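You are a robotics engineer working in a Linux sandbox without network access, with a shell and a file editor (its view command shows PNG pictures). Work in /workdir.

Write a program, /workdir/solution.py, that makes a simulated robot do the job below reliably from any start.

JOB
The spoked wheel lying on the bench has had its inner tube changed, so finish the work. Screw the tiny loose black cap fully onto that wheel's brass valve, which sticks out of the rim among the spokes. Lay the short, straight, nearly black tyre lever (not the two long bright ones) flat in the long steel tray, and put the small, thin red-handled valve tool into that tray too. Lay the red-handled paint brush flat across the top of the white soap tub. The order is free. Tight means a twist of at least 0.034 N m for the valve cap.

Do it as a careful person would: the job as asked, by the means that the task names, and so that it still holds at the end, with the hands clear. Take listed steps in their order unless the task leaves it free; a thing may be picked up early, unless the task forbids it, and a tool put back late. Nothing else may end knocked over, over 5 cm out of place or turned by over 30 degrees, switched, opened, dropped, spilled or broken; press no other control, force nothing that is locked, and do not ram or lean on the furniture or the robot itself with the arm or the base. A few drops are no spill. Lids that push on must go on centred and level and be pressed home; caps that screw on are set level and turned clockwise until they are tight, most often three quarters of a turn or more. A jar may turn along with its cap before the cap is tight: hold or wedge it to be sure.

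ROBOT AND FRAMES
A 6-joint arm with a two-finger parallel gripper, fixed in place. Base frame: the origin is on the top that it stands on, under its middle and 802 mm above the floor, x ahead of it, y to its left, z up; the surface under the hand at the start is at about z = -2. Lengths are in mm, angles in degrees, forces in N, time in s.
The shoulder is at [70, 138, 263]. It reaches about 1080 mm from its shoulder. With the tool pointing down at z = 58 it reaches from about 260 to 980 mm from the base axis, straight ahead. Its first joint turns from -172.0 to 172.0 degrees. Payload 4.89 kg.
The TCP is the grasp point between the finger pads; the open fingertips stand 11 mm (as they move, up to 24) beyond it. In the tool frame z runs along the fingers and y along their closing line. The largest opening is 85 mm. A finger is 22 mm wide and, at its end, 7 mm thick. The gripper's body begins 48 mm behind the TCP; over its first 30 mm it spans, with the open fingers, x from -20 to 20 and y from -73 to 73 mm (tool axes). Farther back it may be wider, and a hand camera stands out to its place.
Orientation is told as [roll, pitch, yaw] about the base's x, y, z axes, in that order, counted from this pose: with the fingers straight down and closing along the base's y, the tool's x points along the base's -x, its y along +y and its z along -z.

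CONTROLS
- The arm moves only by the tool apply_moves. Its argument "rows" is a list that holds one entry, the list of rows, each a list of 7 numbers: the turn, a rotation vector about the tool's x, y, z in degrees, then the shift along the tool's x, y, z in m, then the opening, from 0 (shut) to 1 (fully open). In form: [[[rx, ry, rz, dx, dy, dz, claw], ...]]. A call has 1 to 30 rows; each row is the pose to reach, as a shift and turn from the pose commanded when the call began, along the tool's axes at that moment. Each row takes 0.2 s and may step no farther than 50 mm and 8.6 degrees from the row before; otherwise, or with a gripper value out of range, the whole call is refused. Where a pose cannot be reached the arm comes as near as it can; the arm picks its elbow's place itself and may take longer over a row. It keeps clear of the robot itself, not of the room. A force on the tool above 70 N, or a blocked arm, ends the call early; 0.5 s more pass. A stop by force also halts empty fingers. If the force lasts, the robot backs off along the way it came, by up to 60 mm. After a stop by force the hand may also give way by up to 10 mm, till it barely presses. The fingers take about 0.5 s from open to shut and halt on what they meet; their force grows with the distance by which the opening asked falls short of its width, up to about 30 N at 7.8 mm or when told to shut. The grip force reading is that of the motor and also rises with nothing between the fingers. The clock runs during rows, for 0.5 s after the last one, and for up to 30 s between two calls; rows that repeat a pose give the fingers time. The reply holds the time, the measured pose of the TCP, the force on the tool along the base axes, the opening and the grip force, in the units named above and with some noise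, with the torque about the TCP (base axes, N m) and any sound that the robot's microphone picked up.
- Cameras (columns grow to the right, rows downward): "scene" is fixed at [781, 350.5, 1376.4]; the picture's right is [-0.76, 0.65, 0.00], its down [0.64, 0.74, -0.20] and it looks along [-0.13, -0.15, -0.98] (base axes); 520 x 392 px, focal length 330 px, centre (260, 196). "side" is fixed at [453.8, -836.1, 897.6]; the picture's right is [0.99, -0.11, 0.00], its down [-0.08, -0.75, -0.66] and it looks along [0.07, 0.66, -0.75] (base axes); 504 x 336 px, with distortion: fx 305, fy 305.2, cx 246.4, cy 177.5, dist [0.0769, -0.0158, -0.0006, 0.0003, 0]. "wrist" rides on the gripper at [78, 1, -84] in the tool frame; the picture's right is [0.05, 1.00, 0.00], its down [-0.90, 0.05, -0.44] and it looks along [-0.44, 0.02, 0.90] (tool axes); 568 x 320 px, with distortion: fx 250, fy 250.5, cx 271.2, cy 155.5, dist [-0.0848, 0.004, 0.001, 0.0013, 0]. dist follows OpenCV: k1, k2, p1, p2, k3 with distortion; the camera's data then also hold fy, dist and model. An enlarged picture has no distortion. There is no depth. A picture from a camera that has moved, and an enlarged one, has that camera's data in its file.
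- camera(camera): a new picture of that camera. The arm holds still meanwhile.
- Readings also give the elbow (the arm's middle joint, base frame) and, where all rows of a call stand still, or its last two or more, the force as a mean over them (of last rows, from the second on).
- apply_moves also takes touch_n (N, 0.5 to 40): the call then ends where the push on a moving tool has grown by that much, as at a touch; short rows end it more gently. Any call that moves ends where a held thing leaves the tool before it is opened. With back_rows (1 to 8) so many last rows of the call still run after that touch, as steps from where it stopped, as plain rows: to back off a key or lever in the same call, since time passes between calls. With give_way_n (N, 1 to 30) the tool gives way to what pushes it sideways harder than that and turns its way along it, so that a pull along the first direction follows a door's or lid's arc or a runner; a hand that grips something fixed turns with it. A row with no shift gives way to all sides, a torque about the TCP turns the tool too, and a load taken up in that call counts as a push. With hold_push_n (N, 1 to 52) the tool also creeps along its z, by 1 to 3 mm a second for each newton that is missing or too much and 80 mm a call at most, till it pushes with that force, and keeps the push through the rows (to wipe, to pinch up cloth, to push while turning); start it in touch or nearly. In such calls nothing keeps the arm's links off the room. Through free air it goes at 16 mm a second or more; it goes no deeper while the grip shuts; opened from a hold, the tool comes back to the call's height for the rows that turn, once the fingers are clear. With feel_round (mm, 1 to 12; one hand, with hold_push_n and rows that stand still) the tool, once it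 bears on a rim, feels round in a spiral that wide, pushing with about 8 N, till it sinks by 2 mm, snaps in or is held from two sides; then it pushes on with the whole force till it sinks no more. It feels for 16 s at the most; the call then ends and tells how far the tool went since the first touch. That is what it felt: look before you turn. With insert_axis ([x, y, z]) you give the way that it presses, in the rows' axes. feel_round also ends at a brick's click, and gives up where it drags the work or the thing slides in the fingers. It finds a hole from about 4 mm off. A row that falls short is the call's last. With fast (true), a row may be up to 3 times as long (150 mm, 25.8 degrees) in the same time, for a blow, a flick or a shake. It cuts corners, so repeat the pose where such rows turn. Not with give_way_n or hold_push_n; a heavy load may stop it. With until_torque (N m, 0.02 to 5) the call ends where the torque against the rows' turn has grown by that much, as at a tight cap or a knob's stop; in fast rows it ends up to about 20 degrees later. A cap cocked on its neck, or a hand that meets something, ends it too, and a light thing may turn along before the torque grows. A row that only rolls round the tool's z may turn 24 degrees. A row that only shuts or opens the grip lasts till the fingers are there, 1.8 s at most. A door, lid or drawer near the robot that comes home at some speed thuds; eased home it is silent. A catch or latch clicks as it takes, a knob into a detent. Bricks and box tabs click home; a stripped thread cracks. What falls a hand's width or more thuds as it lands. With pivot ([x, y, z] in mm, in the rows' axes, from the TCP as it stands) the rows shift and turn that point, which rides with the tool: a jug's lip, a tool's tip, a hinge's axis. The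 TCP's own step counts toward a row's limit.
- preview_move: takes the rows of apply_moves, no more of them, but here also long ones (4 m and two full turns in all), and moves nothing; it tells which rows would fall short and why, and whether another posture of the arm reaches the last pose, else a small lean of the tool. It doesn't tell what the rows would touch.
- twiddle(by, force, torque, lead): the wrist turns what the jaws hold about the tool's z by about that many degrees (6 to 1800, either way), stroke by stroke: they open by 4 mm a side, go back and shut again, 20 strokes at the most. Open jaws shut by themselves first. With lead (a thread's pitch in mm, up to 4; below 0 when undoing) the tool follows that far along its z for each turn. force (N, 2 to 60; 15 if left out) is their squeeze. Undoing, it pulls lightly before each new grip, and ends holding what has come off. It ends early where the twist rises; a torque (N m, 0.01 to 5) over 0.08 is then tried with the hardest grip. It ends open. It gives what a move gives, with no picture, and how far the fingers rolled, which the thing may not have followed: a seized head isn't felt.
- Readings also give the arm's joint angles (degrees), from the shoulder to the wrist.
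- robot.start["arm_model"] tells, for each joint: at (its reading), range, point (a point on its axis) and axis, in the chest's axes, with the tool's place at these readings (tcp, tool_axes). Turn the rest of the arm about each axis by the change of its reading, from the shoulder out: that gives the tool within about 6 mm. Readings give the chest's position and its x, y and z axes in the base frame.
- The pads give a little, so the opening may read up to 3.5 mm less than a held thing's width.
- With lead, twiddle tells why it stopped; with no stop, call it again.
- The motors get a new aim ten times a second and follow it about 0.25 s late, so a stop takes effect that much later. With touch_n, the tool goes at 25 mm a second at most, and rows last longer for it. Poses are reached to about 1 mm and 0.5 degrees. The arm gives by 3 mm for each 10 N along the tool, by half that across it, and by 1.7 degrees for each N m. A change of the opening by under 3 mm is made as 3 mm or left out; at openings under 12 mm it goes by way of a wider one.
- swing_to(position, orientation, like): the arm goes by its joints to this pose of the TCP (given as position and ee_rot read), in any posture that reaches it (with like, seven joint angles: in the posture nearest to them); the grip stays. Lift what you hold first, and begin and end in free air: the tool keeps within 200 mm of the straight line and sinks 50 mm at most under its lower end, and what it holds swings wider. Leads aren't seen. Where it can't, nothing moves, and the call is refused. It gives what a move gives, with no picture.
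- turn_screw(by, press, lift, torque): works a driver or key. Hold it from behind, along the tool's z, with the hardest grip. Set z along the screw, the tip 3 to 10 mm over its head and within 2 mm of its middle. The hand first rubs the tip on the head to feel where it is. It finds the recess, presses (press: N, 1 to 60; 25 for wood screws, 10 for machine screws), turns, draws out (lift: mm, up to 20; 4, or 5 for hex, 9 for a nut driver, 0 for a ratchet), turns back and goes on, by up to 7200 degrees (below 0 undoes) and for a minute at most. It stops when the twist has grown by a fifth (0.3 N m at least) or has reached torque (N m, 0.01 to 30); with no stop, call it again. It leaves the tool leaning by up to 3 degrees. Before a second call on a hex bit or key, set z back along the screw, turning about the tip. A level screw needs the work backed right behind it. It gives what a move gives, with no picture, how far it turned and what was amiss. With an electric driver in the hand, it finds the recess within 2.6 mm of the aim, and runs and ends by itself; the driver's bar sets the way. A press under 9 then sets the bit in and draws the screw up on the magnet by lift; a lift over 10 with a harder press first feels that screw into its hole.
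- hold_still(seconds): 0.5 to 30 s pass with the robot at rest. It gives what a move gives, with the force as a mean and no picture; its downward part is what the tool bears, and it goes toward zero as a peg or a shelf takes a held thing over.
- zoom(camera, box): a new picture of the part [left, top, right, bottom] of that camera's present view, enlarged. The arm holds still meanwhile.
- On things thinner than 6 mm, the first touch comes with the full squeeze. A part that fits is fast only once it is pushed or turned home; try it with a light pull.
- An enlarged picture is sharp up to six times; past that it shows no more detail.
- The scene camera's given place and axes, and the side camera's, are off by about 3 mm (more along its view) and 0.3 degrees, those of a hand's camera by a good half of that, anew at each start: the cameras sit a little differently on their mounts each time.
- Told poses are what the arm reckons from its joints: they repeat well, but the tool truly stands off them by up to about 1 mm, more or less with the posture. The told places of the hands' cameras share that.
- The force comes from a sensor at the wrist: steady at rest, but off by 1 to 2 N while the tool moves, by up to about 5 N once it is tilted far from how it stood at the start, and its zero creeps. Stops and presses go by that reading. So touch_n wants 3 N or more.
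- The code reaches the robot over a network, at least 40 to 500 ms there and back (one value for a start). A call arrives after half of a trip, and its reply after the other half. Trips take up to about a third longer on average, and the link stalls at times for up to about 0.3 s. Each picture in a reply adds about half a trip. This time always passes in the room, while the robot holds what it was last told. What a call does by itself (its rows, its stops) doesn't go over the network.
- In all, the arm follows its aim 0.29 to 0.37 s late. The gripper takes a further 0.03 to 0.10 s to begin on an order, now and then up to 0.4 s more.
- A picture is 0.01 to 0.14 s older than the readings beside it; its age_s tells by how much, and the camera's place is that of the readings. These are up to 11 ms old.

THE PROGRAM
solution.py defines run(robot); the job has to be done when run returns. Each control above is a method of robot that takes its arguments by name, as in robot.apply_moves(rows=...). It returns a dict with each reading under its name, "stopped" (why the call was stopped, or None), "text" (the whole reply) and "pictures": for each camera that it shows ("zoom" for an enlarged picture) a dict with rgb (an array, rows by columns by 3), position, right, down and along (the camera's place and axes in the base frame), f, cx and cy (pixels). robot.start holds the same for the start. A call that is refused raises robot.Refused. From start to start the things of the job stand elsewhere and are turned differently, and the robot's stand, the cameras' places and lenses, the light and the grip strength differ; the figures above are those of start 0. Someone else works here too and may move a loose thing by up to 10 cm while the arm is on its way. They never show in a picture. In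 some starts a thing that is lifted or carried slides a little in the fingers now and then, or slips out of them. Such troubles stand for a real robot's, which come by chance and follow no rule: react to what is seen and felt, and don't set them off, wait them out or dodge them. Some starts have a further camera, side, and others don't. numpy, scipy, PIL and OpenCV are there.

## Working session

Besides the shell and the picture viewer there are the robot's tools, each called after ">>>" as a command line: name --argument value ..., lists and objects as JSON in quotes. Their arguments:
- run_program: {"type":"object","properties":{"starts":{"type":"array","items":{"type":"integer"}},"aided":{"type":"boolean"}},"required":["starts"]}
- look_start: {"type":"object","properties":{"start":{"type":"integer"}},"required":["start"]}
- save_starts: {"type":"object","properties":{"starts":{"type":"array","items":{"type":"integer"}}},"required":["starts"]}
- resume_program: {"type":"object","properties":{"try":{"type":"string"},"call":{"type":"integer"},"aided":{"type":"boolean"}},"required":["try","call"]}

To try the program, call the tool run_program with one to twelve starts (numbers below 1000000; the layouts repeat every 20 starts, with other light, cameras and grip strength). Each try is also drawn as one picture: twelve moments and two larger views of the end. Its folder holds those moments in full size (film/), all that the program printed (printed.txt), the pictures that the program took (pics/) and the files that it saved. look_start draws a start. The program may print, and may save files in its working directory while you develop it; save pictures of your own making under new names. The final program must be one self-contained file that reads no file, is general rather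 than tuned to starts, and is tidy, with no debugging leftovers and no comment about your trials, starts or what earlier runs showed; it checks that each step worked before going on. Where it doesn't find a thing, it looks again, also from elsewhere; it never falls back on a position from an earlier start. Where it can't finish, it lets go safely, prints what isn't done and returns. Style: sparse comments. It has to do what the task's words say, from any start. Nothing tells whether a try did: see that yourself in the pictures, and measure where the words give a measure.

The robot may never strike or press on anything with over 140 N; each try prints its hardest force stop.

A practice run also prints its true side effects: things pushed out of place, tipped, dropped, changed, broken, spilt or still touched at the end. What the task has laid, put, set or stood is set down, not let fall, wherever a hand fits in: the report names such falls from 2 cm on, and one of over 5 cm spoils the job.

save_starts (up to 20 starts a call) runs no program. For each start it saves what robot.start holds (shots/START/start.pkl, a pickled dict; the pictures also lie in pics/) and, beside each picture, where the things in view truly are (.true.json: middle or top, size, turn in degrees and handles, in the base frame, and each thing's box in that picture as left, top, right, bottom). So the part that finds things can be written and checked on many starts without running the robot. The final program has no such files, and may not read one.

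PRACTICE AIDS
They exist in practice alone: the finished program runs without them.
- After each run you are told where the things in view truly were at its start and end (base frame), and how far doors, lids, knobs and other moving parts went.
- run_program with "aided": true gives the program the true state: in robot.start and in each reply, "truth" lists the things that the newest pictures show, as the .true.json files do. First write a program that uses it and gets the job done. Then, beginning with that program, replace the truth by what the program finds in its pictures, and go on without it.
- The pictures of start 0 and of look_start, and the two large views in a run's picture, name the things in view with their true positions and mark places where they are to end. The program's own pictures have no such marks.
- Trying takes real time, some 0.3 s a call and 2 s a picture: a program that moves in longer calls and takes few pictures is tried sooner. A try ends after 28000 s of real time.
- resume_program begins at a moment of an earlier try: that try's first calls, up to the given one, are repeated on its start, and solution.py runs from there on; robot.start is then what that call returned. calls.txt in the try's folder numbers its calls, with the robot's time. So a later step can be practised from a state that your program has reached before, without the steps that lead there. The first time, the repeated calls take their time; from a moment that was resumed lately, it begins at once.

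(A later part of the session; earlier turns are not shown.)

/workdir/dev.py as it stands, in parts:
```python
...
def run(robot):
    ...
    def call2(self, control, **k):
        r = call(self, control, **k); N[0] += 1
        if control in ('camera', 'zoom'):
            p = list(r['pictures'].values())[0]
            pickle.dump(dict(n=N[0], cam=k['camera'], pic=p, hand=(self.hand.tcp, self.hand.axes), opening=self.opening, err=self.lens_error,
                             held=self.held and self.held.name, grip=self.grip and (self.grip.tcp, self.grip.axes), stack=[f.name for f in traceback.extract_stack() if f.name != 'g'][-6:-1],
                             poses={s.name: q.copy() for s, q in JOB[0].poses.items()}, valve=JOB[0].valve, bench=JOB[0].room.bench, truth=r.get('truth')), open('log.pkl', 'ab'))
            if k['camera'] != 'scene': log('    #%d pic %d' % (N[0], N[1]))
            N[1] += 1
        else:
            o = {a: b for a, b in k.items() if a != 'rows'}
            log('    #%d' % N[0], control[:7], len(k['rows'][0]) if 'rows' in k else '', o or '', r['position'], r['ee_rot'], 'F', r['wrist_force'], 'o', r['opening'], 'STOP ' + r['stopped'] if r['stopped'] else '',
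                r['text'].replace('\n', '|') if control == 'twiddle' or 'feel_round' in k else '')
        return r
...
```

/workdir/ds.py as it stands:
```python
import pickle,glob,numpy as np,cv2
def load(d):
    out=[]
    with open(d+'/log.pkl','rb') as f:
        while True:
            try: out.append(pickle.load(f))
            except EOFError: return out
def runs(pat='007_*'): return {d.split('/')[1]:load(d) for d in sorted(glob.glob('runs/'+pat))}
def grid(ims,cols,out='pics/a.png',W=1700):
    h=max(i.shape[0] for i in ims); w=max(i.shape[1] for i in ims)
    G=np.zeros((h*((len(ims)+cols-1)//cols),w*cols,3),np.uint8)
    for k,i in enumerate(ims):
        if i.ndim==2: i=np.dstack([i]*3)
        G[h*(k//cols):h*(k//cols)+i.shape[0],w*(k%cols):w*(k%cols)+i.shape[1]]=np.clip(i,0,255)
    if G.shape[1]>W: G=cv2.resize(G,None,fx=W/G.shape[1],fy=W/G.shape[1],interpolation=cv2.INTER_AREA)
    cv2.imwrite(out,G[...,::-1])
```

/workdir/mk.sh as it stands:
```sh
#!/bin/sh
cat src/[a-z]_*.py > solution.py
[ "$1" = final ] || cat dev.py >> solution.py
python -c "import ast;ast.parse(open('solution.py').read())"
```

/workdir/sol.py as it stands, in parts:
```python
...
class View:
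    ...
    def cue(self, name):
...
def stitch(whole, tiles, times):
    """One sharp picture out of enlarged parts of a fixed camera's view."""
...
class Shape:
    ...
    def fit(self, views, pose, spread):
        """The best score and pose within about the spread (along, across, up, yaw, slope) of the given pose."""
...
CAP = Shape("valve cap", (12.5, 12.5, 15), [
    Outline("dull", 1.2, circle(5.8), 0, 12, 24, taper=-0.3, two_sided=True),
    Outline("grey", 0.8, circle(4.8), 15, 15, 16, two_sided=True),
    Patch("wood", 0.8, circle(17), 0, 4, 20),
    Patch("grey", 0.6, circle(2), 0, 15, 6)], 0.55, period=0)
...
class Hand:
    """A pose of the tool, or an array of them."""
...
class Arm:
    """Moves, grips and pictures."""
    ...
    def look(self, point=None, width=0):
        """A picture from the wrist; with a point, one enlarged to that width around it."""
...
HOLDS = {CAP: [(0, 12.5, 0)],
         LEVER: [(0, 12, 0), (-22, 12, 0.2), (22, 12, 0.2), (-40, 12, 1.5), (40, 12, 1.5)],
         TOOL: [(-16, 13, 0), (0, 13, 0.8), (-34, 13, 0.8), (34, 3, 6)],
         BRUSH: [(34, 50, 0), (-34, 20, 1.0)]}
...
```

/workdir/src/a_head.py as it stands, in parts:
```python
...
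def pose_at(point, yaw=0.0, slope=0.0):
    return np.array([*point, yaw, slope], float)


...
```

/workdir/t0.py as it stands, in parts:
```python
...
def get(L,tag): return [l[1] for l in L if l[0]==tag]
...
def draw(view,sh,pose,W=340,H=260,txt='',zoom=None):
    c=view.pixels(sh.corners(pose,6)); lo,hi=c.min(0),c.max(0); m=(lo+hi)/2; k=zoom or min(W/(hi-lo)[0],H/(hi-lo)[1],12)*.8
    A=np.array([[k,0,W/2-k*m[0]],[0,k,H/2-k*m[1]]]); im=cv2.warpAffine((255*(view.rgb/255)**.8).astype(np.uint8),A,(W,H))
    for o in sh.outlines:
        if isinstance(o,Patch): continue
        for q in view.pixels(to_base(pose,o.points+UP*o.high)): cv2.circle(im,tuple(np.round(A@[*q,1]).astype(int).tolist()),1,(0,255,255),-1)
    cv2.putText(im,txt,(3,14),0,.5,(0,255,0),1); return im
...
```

```bash
cd /workdir && grep -v "pic \|sight\|in_scene" runs/008_start2/log.txt | grep -B1 -E '^(>>|!!|  [a-z]|END)|STOP|twiddle|feel' | grep -v '^--' | cut -c1-230 | sed 's/apply_m //' | head -150
```

```text
>> get_bearings ()
>> survey (-55)
    #22 11  [588.2, -266.2, 160.7] [0.0, 19.9, -158.1] F [0.0, 1.0, 0.7] o 85.3  
  measure_valve ([ 606.2 -259.   106.5]) -> True
  find_valve () -> None
    #26 11  [481.2, 20.5, 464.7] [-0.1, -0.2, -90.8] F [0.3, -0.5, -0.2] o 85.3  
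  fit wheel2 -> (0.61, [ 474.3 -148.4   -4.6    0.     0. ])
  fit wheel2 -> (0.61, [ 474.3 -148.3   -4.6    0.     0. ])
  fit wheel2 -> (0.61, [ 474.2 -148.3   -4.6    0.     0. ])
  settle (wheel, (., .)) -> True
  examine (wheel, [ 465.1 -156.2   -5.     0.     0. ]) -> True
>> put_away (tyre lever, tray)
>> take (tyre lever)
>> locate (tyre lever)
    #30 5  [587.3, 52.3, 234.7] [-0.1, -0.1, -9.1] F [0.9, -0.5, -0.6] o 85.3  
  fit tyre lever2 -> (0.65, [610.7  -9.1 102.8  45.6  -3.5])
  fit tyre lever2 -> (0.66, [610.7  -9.2 102.6  45.6  -3.6])
  settle (tyre lever, (., .)) -> True
  examine (tyre lever, [612.9  -6.4 103.4  45.3   0. ]) -> True
  plan_grip (tyre lever) -> (H[-25.4   0.   27. ] z[ 26   0 -97], 12)
    #33 4  [586.0, -34.5, 189.9] [0.0, -11.7, 45.6] F [0.4, 0.1, 0.8] o 85.3  
  fit tyre lever1 -> (0.68, [613.   -9.1 102.5  44.9  -3.6])
  still_there (tyre lever) -> True
    #40 6  [583.1, -37.0, 206.8] [0.1, -11.4, 45.6] F [0.1, 0.7, -1.1] o 14.3  
>> lay (tyre lever, tray)
>> locate (tray)
    #43 24  [962.0, 47.0, 196.3] [9.5, -11.9, -32.1] F [0.0, 0.5, -0.8] o 14.3  
  fit tray2 -> (0.75, [1044.2  123.2   -6.3   54.6    0. ])
  fit tray2 -> (0.75, [1044.1  123.2   -6.2   54.6    0. ])
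  fit tray2 -> (0.74, [1043.6  122.3   -4.6   54.8    0. ])
  settle (tray, (., .)) -> True
  examine (tray, [1042.7  125.3   -4.6   54.9    0. ]) -> True
    #45 12  [992.3, 90.5, 124.8] [-0.2, -14.8, 55.0] F [0.5, 0.2, -0.5] o 14.3  
  fit tray1 -> (0.48, [1044.3  122.7   -4.6   54.6    0. ])
  still_there (tray) -> True
    #47 16 {'touch_n': 3.5} [991.8, 90.4, 49.1] [-0.2, -15.0, 54.9] F [0.5, 0.8, -0.3] o 14.3  
    #48 26 {'touch_n': 3.5} [992.1, 90.6, 41.2] [-0.2, -15.3, 54.9] F [0.9, 0.0, -0.3] o 14.3 STOP stopped in row 10: the force on the tool changed by as much as was asked; the commanded pose now lies on the row's line, as
    #52 3  [991.7, 90.1, 131.6] [0.1, -14.9, 54.9] F [0.0, -0.1, -0.3] o 85.3  
>> locate (tyre lever)
    #55 6  [966.4, 258.9, 149.6] [-18.2, 24.4, 153.8] F [0.1, 1.6, 0.3] o 85.3  
  fit tyre lever2 -> (0.58, [1052.   172.5   11.1   54.4    3.3])
  settle (tyre lever, (., .)) -> True
  examine (tyre lever, [1006.1  110.8   11.4   54.8    0. ]) -> True
  lies_right (tyre lever, tray) -> True
>> fit_cap ()
>> take (valve cap)
>> locate (valve cap)
    #59 4  [631.8, 553.7, 103.7] [-3.1, 0.5, -176.1] F [-2.5, 19.1, 29.3] o 85.7  
!! examine the arm was held up
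!! locate the arm was held up
!! take the arm was held up
!! fit_cap the arm was held up
>> recover ()
    #61 3  [630.8, 545.2, 111.3] [0.1, 0.0, -176.0] F [0.3, -0.2, -0.1] o 85.3  
>> fit_cap ()
>> take (valve cap)
>> locate (valve cap)
    #64 4  [631.6, 552.9, 103.3] [-3.3, 0.4, -175.9] F [-2.9, 17.6, 27.9] o 85.7  
!! examine the arm was held up
!! locate the arm was held up
!! take the arm was held up
!! fit_cap the arm was held up
>> recover ()
    #66 3  [630.7, 544.7, 112.9] [-0.1, 0.0, -175.9] F [0.0, 0.0, -0.5] o 85.3  
>> fit_cap ()
>> take (valve cap)
>> locate (valve cap)
    #69 4  [631.8, 552.1, 103.4] [-3.3, 0.3, -176.1] F [-2.5, 17.4, 28.3] o 85.7  
!! examine the arm was held up
!! locate the arm was held up
!! take the arm was held up
!! fit_cap the arm was held up
>> recover ()
    #71 3  [630.9, 545.0, 111.8] [-0.1, 0.0, -176.0] F [0.4, 0.2, 0.4] o 85.3  
>> fit_cap ()
>> take (valve cap)
>> locate (valve cap)
    #74 4  [631.8, 552.5, 103.6] [-3.1, 0.3, -175.9] F [-3.1, 17.6, 27.5] o 85.7  
!! examine the arm was held up
!! locate the arm was held up
!! take the arm was held up
!! fit_cap the arm was held up
>> recover ()
    #76 3  [630.9, 545.4, 112.8] [0.0, 0.0, -176.0] F [0.2, -0.1, -0.5] o 85.3  
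>> put_away (valve tool, tray)
>> take (valve tool)
>> locate (valve tool)
    #79 4  [884.9, -23.4, 84.9] [-7.9, 12.8, 137.9] F [0.7, 0.6, 0.7] o 85.3  
  fit valve tool2 -> (0.86, [ 864.6 -125.5   -5.8  353.6    1. ])
  fit valve tool2 -> (0.86, [ 864.6 -125.5   -5.8  353.6    1. ])
  fit valve tool2 -> (0.85, [ 865.2 -125.3   -4.6  353.5    0. ])
  settle (valve tool, (., .)) -> True
  examine (valve tool, [ 864.6 -123.6   -4.6  353.6    0. ]) -> True
  plan_grip (valve tool) -> (H[ 1.7 -2.9 28.7] z[-13  12 -98], 13)
    #82 4  [874.2, -136.1, 83.7] [6.9, 7.4, -5.4] F [0.4, -0.9, -0.3] o 85.3  
  fit valve tool1 -> (0.95, [ 865.7 -125.2   -4.6  353.     0. ])
  still_there (valve tool) -> True
    #85 13 {'touch_n': 3.5} [868.1, -129.4, 34.0] [7.1, 7.5, -5.7] F [0.2, -0.5, 0.1] o 30.3  
    #86 16 {'touch_n': 3.5} [866.4, -128.2, 23.0] [7.1, 7.5, -5.7] F [1.0, -0.2, 0.8] o 30.3 STOP stopped in row 13: the force on the tool changed by as much as was asked; the commanded pose now lies on the row's line, as 
    #90 6  [875.5, -139.4, 103.8] [7.1, 7.5, -5.7] F [0.5, -0.5, -0.2] o 12.2  
>> lay (valve tool, tray)
>> locate (tray)
    #93 21  [990.7, 23.4, 184.5] [-10.7, 10.9, 141.8] F [0.2, 0.6, 0.3] o 12.2  
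  fit tray2 -> (0.71, [1044.5  123.3   -6.2   54.9    0. ])
  fit tray2 -> (0.71, [1044.5  123.3   -6.2   54.9    0. ])
  fit tray2 -> (0.72, [1044.3  122.5   -4.6   54.9    0. ])
  settle (tray, (., .)) -> True
  examine (tray, [1043.6  122.3   -4.6   54.8    0. ]) -> True
    #96 6  [986.1, 41.3, 125.6] [7.2, 7.5, -123.9] F [-0.3, 0.1, 0.6] o 12.2  
  fit tray1 -> (0.43, [1043.3  122.2   -4.6   53.8    0. ])
  still_there (tray) -> True
    #98 16 {'touch_n': 3.5} [985.9, 41.6, 54.0] [7.2, 7.5, -123.9] F [0.3, -0.3, 0.1] o 12.2 STOP stopped in row 16: the force on the tool changed by as much as was asked; the commanded pose now lies on the row's line, as 
    #99 5  [986.4, 41.6, 126.4] [7.0, 7.1, -124.5] F [0.7, -0.1, -0.3] o 12.2  
>> locate (tray)
    #102 24  [986.6, 115.4, 216.6] [-9.6, 11.9, 147.6] F [0.5, 0.3, 0.7] o 11.9  
  fit tray2 -> (0.70, [1044.3  123.4   -5.8   54.8    0. ])
  fit tray2 -> (0.70, [1044.3  123.5   -5.8   54.8    0. ])
  fit tray2 -> (0.69, [1043.8  123.1   -4.6   55.     0. ])
  settle (tray, (., .)) -> True
  examine (tray, [1044.3  122.5   -4.6   54.9    0. ]) -> True
    #105 6  [993.2, 36.6, 126.4] [7.1, 7.3, -114.1] F [0.9, -0.9, 0.8] o 11.9  
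  fit tray1 -> (0.44, [1043.9  123.3   -4.6   54.3    0. ])
  still_there (tray) -> True
    #107 16 {'touch_n': 3.5} [993.2, 36.8, 56.4] [7.1, 7.3, -114.0] F [0.8, 0.7, 1.5] o 11.9 STOP stopped in row 16: the force on the tool changed by as much as was asked; the commanded pose now lies on the row's line, as 
    #108 5  [992.7, 36.3, 126.0] [6.8, 7.7, -114.1] F [0.8, -0.1, -0.1] o 11.9  
>> locate (tray)
    #111 24  [986.7, 114.8, 216.8] [-9.5, 11.7, 147.5] F [0.3, 0.1, 0.4] o 11.9  
  fit tray2 -> (0.69, [1044.7  123.2   -5.7   54.9    0. ])
  fit tray2 -> (0.69, [1044.7  123.2   -5.7   54.9    0. ])
  fit tray2 -> (0.68, [1044.3  123.    -4.6   55.     0. ])
  settle (tray, (., .)) -> True
  examine (tray, [1043.8  123.1   -4.6   55.     0. ]) -> True
    #114 8  [984.0, 44.0, 125.5] [7.2, 7.4, -134.3] F [0.2, 0.4, 0.7] o 11.9  
  fit tray1 -> (0.44, [1044.4  124.3   -4.6   54.3    0. ])
  still_there (tray) -> True
    #116 16 {'touch_n': 3.5} [984.0, 44.4, 50.2] [7.2, 7.5, -134.2] F [0.0, 0.5, 0.8] o 11.9  
    #117 26 {'touch_n': 3.5} [984.0, 44.3, 46.0] [7.2, 7.6, -134.2] F [-0.2, -0.2, 0.4] o 11.9 STOP stopped in row 7: the force on the tool changed by as much as was asked; the commanded pose now lies on the row's line, as
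    #121 3  [983.9, 44.0, 136.4] [7.2, 7.6, -134.2] F [0.3, 0.0, 0.3] o 85.3  
>> locate (valve tool)
    #124 5  [951.1, -19.2, 105.4] [4.0, 14.0, -159.8] F [0.0, 1.1, 0.1] o 85.3  
  fit valve tool2 -> (0.94, [984.5  44.9   5.5 224.2   0.4])
  fit valve tool2 -> (0.94, [984.5  44.9   5.5 224.2   0.4])
  settle (valve tool, (., .)) -> True
  examine (valve tool, [987.5  43.5   5.4 225.    0. ]) -> True
  lies_right (valve tool, tray) -> True
>> put_away (brush, soap tub)
>> take (brush)
>> locate (brush)
    #128 27  [816.2, 397.1, 138.2] [0.1, -0.1, 143.9] F [0.7, -1.0, 0.0] o 85.3  
  fit brush2 -> (0.88, [873.4 439.2  -6.  232.4   0.9])
```

```bash
cd /workdir && sed -i "s/'STOP ' + r\['stopped'\] if/'STOP ' + r['stopped'].replace('the force on the tool changed by as much as was asked', 'touch').split('; the commanded')[0][11:] if/" dev.py; grep "in_scene (valve" runs/008_start2/log.txt | cut -c1-250; grep -A200 ">> take (brush" runs/008_start2/log.txt | grep -v "pic \|sight\|in_scene\|settle\|examine (" | sed 's/apply_m //; s/the force on the tool changed.*//' | cut -c1-260 | head -48
```

```text
  in_scene (valve tool) -> ((0.93, [ 855.5 -131.5   -5.   353.6    0. ]), (0.77, [ 819.4 -127.7   -5.   174.5    0. ]), (0.64, [904.  478.3  -5.   51.    0. ]))
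  in_scene (valve cap) -> ((0.85, [683.5 650.4  -5.    0.    0. ]), (0.85, [689.2 632.2  -5.    0.    0. ]), (0.84, [678.5 673.2  -5.    0.    0. ]))
>> take (brush)
>> locate (brush)
    #126 14  [831.8, 391.5, 138.4] [-0.1, -0.2, -56.8] F [0.7, -0.9, -0.7] o 85.3  
    #128 27  [816.2, 397.1, 138.2] [0.1, -0.1, 143.9] F [0.7, -1.0, 0.0] o 85.3  
  fit brush2 -> (0.88, [873.4 439.2  -6.  232.4   0.9])
  fit brush2 -> (0.88, [873.4 439.2  -6.  232.4   0.9])
  fit brush2 -> (0.84, [872.9 438.8  -4.6 232.5   0. ])
  plan_grip (brush) -> (H[35.3  0.  23.2] z[-13   0 -99], 50)
    #130 30  [837.8, 398.7, 130.0] [4.7, 3.9, -76.1] F [0.1, -0.5, 0.5] o 85.3  
    #131 7  [842.4, 399.2, 128.2] [-0.1, 7.7, -127.5] F [0.1, -0.2, 0.4] o 85.3  
    #132 4  [846.6, 404.4, 78.1] [-0.1, 7.7, -127.4] F [0.5, -0.1, 0.3] o 85.3  
  fit brush1 -> (0.85, [870.6 436.8  -4.6 232.1   0. ])
  still_there (brush) -> True
    #134 3  [846.5, 404.3, 77.9] [-0.1, 7.7, -127.4] F [0.5, 0.0, 0.1] o 67.3  
    #135 13 {'touch_n': 3.5} [850.2, 409.6, 28.1] [-0.1, 7.7, -127.4] F [0.8, -0.5, -0.5] o 67.3  
    #136 16 {'touch_n': 3.5} [851.8, 411.4, 14.4] [0.1, 7.4, -127.8] F [0.9, -0.3, 1.2] o 67.3 STOP stopped in row 15: 
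    #137 1  [850.8, 410.8, 19.2] [0.1, 7.4, -127.3] F [0.6, 0.1, 0.4] o 67.3  
    #138 3  [850.8, 410.8, 19.5] [0.1, 7.4, -127.3] F [0.4, 0.1, -0.1] o 50.7  
    #139 4  [849.8, 409.4, 34.1] [0.1, 7.4, -127.3] F [0.2, 0.0, -1.2] o 50.7  
    #140 6  [845.3, 402.2, 99.1] [0.1, 7.4, -127.3] F [0.7, 0.1, -0.6] o 50.7  
>> lay (brush, soap tub)
>> locate (soap tub)
    #141 30  [317.5, 258.5, 270.8] [29.1, -7.8, -38.0] F [1.2, 1.2, -0.6] o 50.7  
    #143 8  [436.0, 237.7, 143.1] [-0.2, -0.1, -60.6] F [0.5, -1.0, -0.7] o 50.7  
  fit soap tub2 -> (0.83, [306.1 187.7  -6.5  54.    0. ])
  fit soap tub2 -> (0.83, [306.1 187.7  -6.6  54.    0. ])
  fit soap tub2 -> (0.81, [306.7 188.4  -4.6  53.8   0. ])
    #145 16  [324.6, 212.3, 148.5] [0.1, 7.5, 53.8] F [0.3, -0.8, -0.9] o 50.7  
  fit soap tub1 -> (0.00, [304.3 185.7  -4.6  54.3   0. ])
  still_there (soap tub) -> False
>> locate (soap tub)
    #147 10  [194.1, 261.0, 192.0] [0.6, 2.0, 63.5] F [1.0, -0.5, -1.6] o 50.7  
!! examine the arm was held up
!! locate the arm was held up
!! lay the arm was held up
!! put_away the arm was held up
>> recover ()
    #148 30 {'touch_n': 3.5} [194.1, 260.7, 103.0] [0.6, 2.0, 63.5] F [0.1, -0.2, -1.4] o 50.7  
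    #149 30 {'touch_n': 3.5} [194.3, 260.2, 37.0] [0.6, 2.0, 63.5] F [-0.3, -0.8, -1.3] o 50.7 STOP stopped in row 25: 
    #150 3  [194.3, 260.3, 37.0] [0.6, 2.0, 63.5] F [0.0, -0.5, -0.7] o 68.0  
    #151 10  [196.3, 263.0, 130.2] [0.6, 2.0, 63.5] F [0.7, -0.7, -0.8] o 68.0  
    #152 3  [196.3, 263.0, 130.2] [0.6, 2.0, 63.5] F [0.7, -0.6, -0.7] o 84.7  
>> put_away (brush, soap tub)
>> take (brush)
>> locate (brush)
    #153 3  [136.0, 297.4, 138.3] [-0.4, 0.3, 74.7] F [0.5, -1.1, -0.3] o 84.7  
    #155 9  [203.2, 293.2, 138.8] [-0.2, 0.2, 139.6] F [0.3, -0.2, -0.3] o 84.7  
  fit brush2 -> (0.86, [178.9 232.1  -4.9  61.6   0.6])
```

View /workdir/runs/008_start2/film.png

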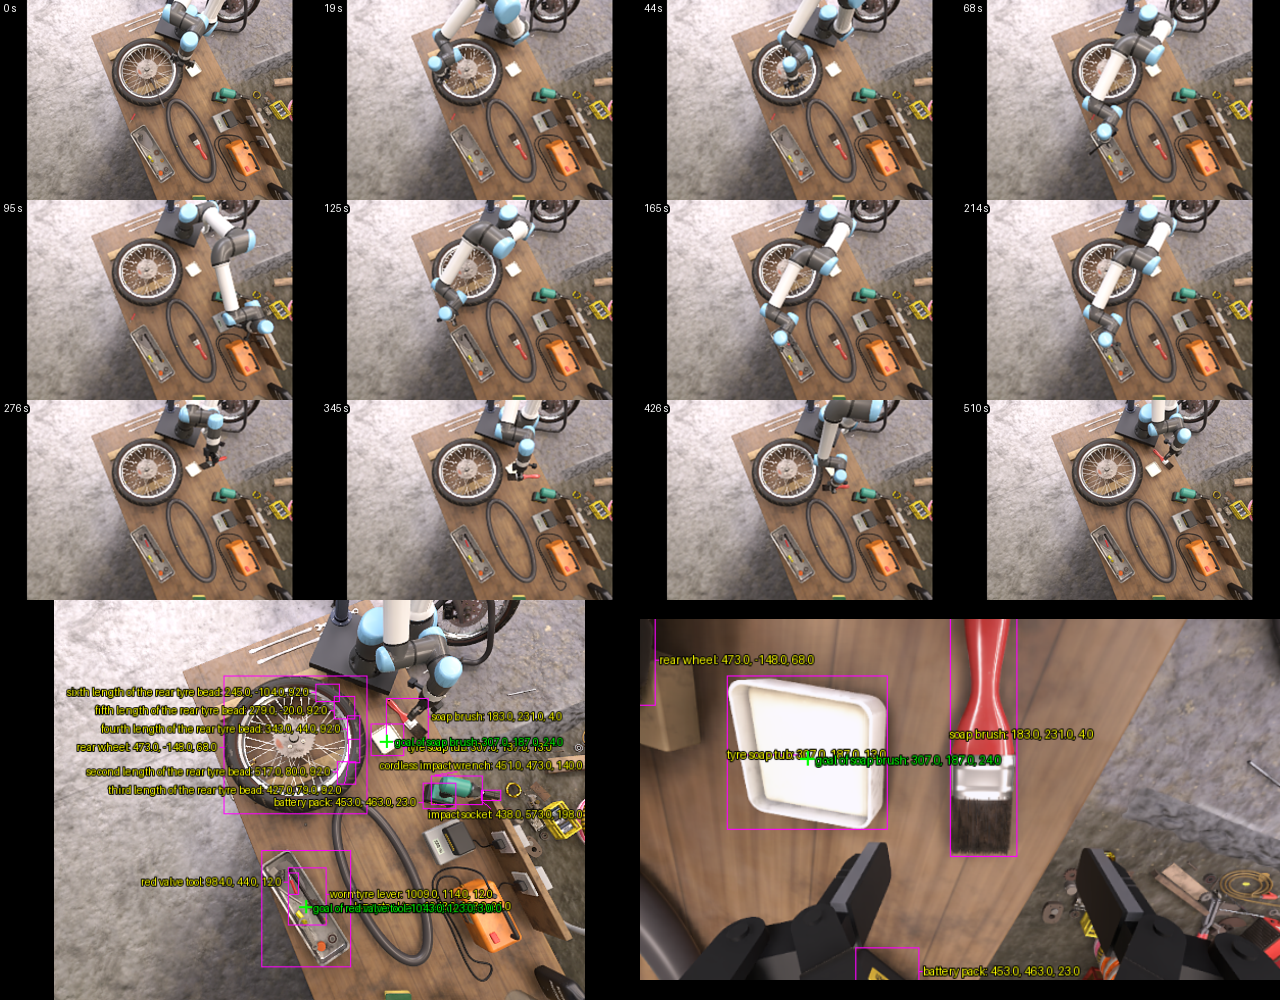

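```bash
cd /workdir && grep -B7 "!! take the brush slipped\|!! lay the brush slipped\|!! examine the brush slipped" runs/008_start2/log.txt | cut -c1-300; grep -B1 "!! examine the arm" runs/008_start2/log.txt | tail -5 | cut -c1-200; tail -3 runs/008_start2/calls.txt | cut -c1-400
cat >> t0.py <<'E'
def rscene(L,k=0):
    S=[l['pic'] for l in L if l['cam']=='scene'][10*k:10*k+10]; return stitch(S[0],S[1:],3)
def rview(l):
    a=Arm.__new__(Arm); a.hand=Hand(*l['hand']); a.opening=l['opening']; a.held={s.name:s for s in HOLDS}.get(l['held']); a.grip=l['grip'] and Hand(*l['grip']); a.lens_error=l['err']
    a.call=lambda *x,**k:{'pictures':{'wrist':l['pic']}}
    return a.look()
E
cat > v6.py <<'E'
from t0 import *
L=load('runs/008_start2'); s=rscene(L); ims=[]
ims.append(draw(s,CAP,pose_at((683.5,650.4,-5)),568,320,zoom=3))
a,p=CAP.fit([s],pose_at((748,2,-5)),[5,5,0,0,0]); ims.append(draw(s,CAP,p,568,320,txt='%.2f'%a,zoom=3))
g=s.cue('grey'); ims.append(cv2.resize(g*110+44,(426,320)))
for l in L:
    if l['n'] in (46,54,56,97,142,146):
        v=rview(l); im=v.rgb.copy(); im[...,2]+=40*v.hidden; ims.append(im)
grid(ims,3)
E
python v6.py
```

```text
    #217 apply_m 1  [449.5, 226.9, 18.0] [0.2, 0.0, -64.8] F [-0.6, -1.4, -0.7] o 66.6  
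    #218 apply_m 3  [449.6, 226.9, 18.4] [-0.1, -0.1, -64.8] F [-0.9, -0.6, -0.3] o 51.3  
    #219 apply_m 4  [449.7, 226.9, 32.8] [-0.2, -0.1, -64.8] F [0.5, -0.4, -1.5] o 51.3  
    #220 apply_m 6  [449.6, 227.0, 97.7] [-0.2, -0.1, -64.8] F [0.2, -1.1, -1.3] o 51.3  
>> lay (brush, soap tub)
>> locate (soap tub)
    #221 apply_m 8  [439.0, 223.5, 177.4] [7.9, 1.9, -65.1] F [0.6, -0.4, 0.0] o 0.0 STOP stopped in row 5: the held thing left the tool; the commanded pose is now the measured one 
!! examine the brush slipped out of the fingers
!! locate the brush slipped out of the fingers
!! lay the brush slipped out of the fingers
    #147 apply_m 10  [194.1, 261.0, 192.0] [0.6, 2.0, 63.5] F [1.0, -0.5, -1.6] o 50.7  
!! examine the arm was held up
--
    #256 apply_m 10  [198.2, 260.5, 190.0] [-0.1, 0.2, 63.4] F [0.9, -0.3, -1.7] o 50.7  
!! examine the arm was held up
259 504.8 s apply_moves
260 507.9 s apply_moves
261 509.5 s apply_moves
```

View /workdir/pics/a.png

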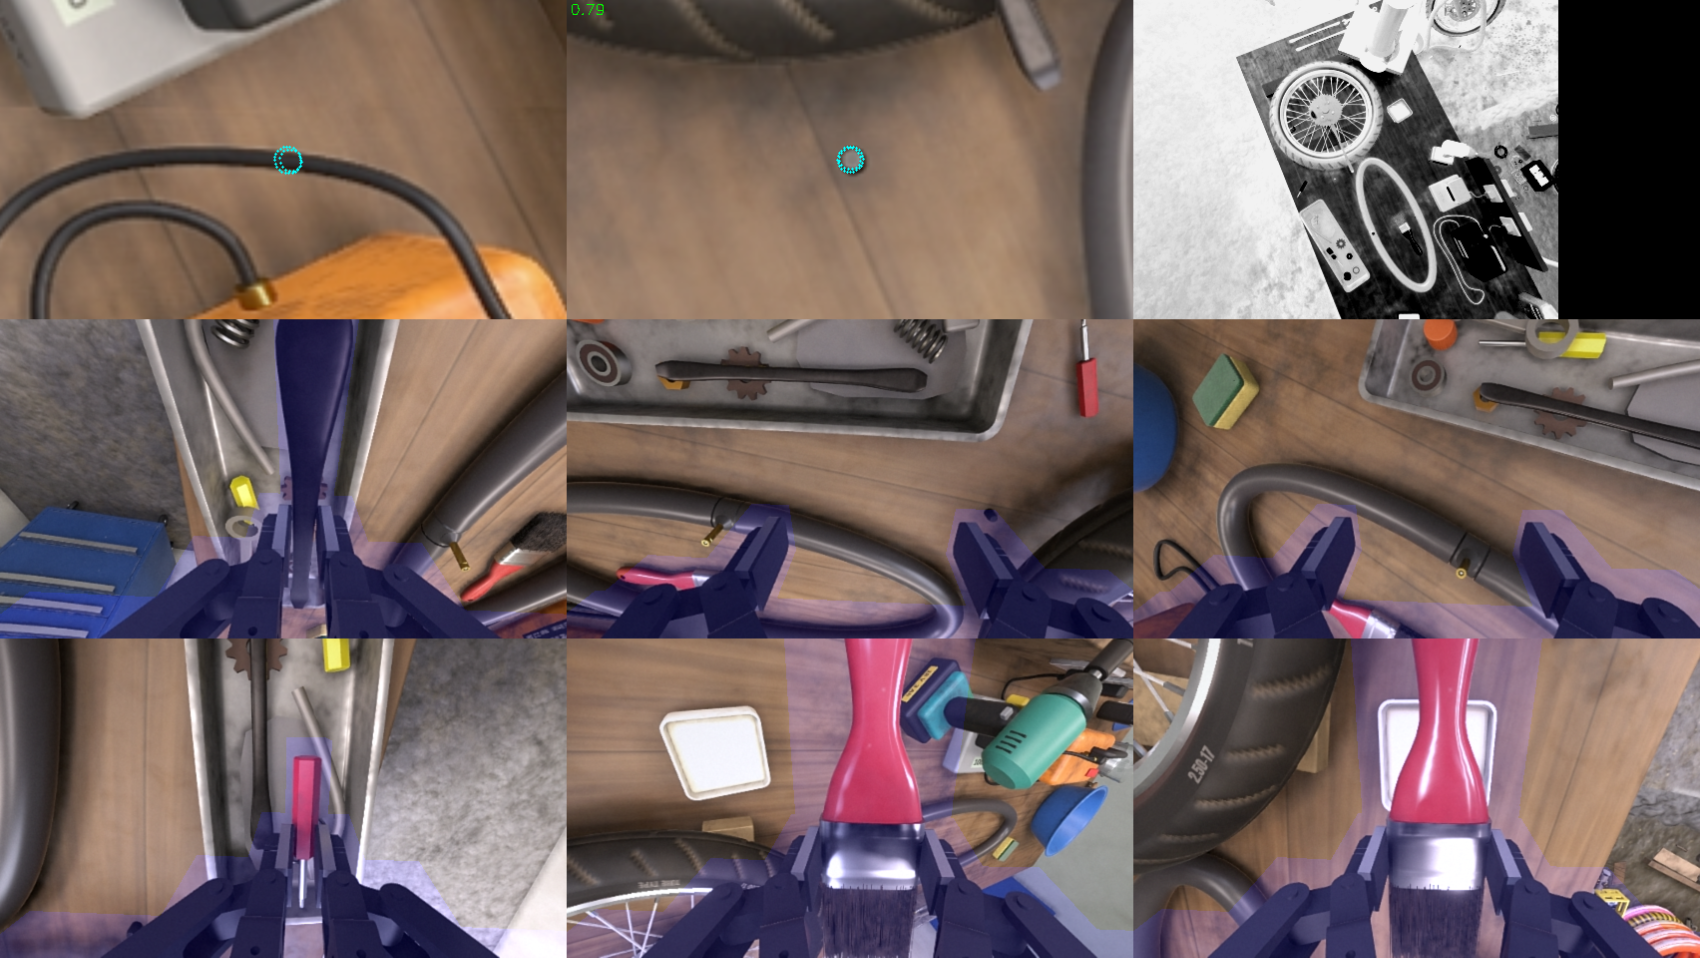

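```bash
cd /workdir && wc -l src/*.py dev.py mk.sh t0.py ds.py && cat src/a_head.py src/b_view.py
```

```text
   94 src/a_head.py
   83 src/b_view.py
  181 src/c_shape.py
  219 src/d_arm.py
  244 src/e_room.py
  298 src/f_job.py
   52 dev.py
    4 mk.sh
   23 t0.py
   16 ds.py
 1214 total
"""Finish a tube change: cap onto the valve, lever and valve tool into the tray, brush onto the tub.

Lengths are in mm and angles in degrees. The pose of a thing is [x, y, z of its underside, yaw, slope].
"""
import itertools
from dataclasses import dataclass

import cv2
import numpy as np
from scipy import ndimage
from scipy.optimize import least_squares
from scipy.spatial.transform import Rotation

UP = np.array([0.0, 0.0, 1.0])
FINGERS_DOWN = np.diag([-1.0, 1.0, -1.0])


class Trouble(Exception):
    """A step did not work out; it may be tried again."""


class OutOfReach(Trouble):
    """The arm has no safe way to a pose."""


# ---------------------------------------------------------------- geometry

def norm(v):
    return np.linalg.norm(v, axis=-1)


def unit(v):
    return v / np.maximum(norm(v), 1e-9)[..., None]


def wrap(angle, period=360):
    return (angle + period / 2) % period - period / 2


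def heading(angle):
    a = np.radians(angle)
    return np.stack([np.cos(a), np.sin(a), 0 * a], -1)


def bearing(v):
    return np.degrees(np.arctan2(v[..., 1], v[..., 0]))


def turn(vector):
    return Rotation.from_rotvec(vector, degrees=True).as_matrix()


def turn_of(matrix):
    return Rotation.from_matrix(matrix).as_rotvec(degrees=True)


def axes_of(pose):
    """Columns: along the thing, to its left, and up from it."""
    pose = np.asarray(pose, float)
    ahead, slope = heading(pose[..., 3]), np.radians(pose[..., 4])[..., None]
    return np.stack([ahead * np.cos(slope) + UP * np.sin(slope), heading(pose[..., 3] + 90),
                     UP * np.cos(slope) - ahead * np.sin(slope)], -1)


def to_base(pose, points):
    return pose[:3] + np.asarray(points, float) @ axes_of(pose).T


def to_thing(pose, points):
    return (points - pose[:3]) @ axes_of(pose)


def pose_at(point, yaw=0.0, slope=0.0):
    return np.array([*point, yaw, slope], float)


def crossing(origins, directions):
    """The point nearest to all the rays, and the widest miss."""
    across = [np.eye(3) - np.outer(d, d) for d in unit(np.array(directions))]
    point = np.linalg.lstsq(sum(across), sum(m @ o for m, o in zip(across, origins)), rcond=None)[0]
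    return point, max(norm(m @ (point - o)) for m, o in zip(across, origins))


def box_distance(points, low, high):
    out = np.maximum(np.subtract(low, points), np.subtract(points, high))
    return norm(np.maximum(out, 0)) + np.minimum(out.max(-1), 0)


def rod_distance(points, a, b, radius):
    a, way = np.asarray(a, float), np.subtract(b, a)
    along = np.clip((points - a) @ way / (way @ way), 0, 1)
    return norm(points - a - along[..., None] * way) - radius


# ---------------------------------------------------------------- pictures

class View:
    """A picture with its camera, and maps of colour cues that bear up under a colour cast."""

    def __init__(self, picture):
        self.rgb = np.asarray(picture["rgb"], np.float32)
        self.size = np.array(self.rgb.shape[1::-1])
        self.eye = np.array(picture["position"], float)
        self.axes = np.array([picture[k] for k in ("right", "down", "along")], float)
        self.focal = np.array([picture["f"], picture.get("fy", picture["f"])], float)
        self.centre = np.array([picture["cx"], picture["cy"]], float)
        self.dist = picture.get("dist")
        self.hidden = np.zeros(self.rgb.shape[:2], np.uint8)
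        self.cues = {}

    def pixels(self, points):
        local = (points - self.eye) @ self.axes.T
        depth = np.maximum(local[..., 2], 1.0)
        x, y = np.clip(local[..., 0] / depth, -9, 9), np.clip(local[..., 1] / depth, -9, 9)
        if self.dist is not None:
            k1, k2, p1, p2, k3 = self.dist
            r2 = np.minimum(x * x + y * y, 2.5)
            gain = 1 + r2 * (k1 + r2 * (k2 + r2 * k3))
            x, y = (x * gain + 2 * p1 * x * y + p2 * (r2 + 2 * x * x),
                    y * gain + 2 * p2 * x * y + p1 * (r2 + 2 * y * y))
        return np.stack([x, y], -1) * self.focal + self.centre

    def grain(self, point):
        """The size of a pixel at that point."""
        return norm(point - self.eye) / self.focal[0]

    def cue(self, name):
        if not self.cues:
            r, g, b = np.moveaxis(np.log(cv2.GaussianBlur(self.rgb, (0, 0), 0.7) + 8), -1, 0)
            light = (r + 2 * g + b) / 4
            warmth = r - b
            wood = (warmth < 1.3) & (r - g > 0.2 * warmth) & (r - g < 0.85 * warmth) & (light > 3.7) & (self.hidden == 0)
            wood = wood & (abs(warmth - np.percentile(warmth[wood], 80)) < 0.14) if wood.sum() > 99 else light > 0
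            rg, gb, light = (c - np.median(c[wood]) for c in (r - g, g - b, light))
            grey = np.clip(-rg - gb, -0.1, 0.45) / 0.25
            self.cues = {"light": light / 0.6, "dark": -light / 0.5, "white": np.minimum(r, b + 0.2) / 0.8,
                         "red": np.clip(rg - 0.5 * gb - 0.15, 0, 0.7) / 0.45,
                         "yellow": np.clip(gb, -0.2, 1.0) / 0.4,
                         "green": np.clip(-rg - 0.45, 0, 0.5) / 0.3,
                         "grey": grey, "wood": 1 - np.abs(grey), "dull": grey - light / 0.6,
                         "black": np.clip(np.minimum(1.3 * grey, (0.6 - light) / 0.3), 0, 1.2)}
            for cue in self.cues.values():
                cue[self.hidden > 0] = np.nan
        return self.cues[name]

    def read(self, name, points):
        """A cue at points of the room; NaN where they are out of sight."""
        at = self.pixels(np.asarray(points, float)).astype(np.float32)
        flat = at.reshape(-1, at.shape[-2] if at.ndim > 1 else 1, 2)
        return cv2.remap(self.cue(name), flat, None, cv2.INTER_LINEAR, borderValue=np.nan).reshape(at.shape[:-1])

    def hide(self, corners):
        outline = cv2.convexHull(np.round(self.pixels(corners)).astype(np.int32))
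        cv2.fillConvexPoly(self.hidden, outline, 1)
        self.cues = {}


def stitch(whole, tiles, times):
    """One sharp picture out of enlarged parts of a fixed camera's view."""
    height, width = whole["rgb"].shape[:2]
    sharp = {k: whole[k] for k in ("position", "right", "down", "along")}
    sharp.update({k: whole[k] * times for k in ("f", "cx", "cy")})
    sharp["rgb"] = cv2.resize(np.asarray(whole["rgb"], np.uint8), (width * times, height * times))
    for tile in tiles:
        scale = sharp["f"] / tile["f"]
        onto = np.array([[scale, 0, sharp["cx"] - scale * tile["cx"]], [0, scale, sharp["cy"] - scale * tile["cy"]]])
        cv2.warpAffine(np.asarray(tile["rgb"], np.uint8), onto, (width * times, height * times), sharp["rgb"],
                       borderMode=cv2.BORDER_TRANSPARENT)
    return View(sharp)


def level_grid(middle, cells, cell):
    steps = np.arange(-cells, cells + 1) * cell
    x, y = np.meshgrid(steps, steps, indexing="ij")
    return np.asarray(middle, float) + np.stack([x, y, 0 * x], -1)
```

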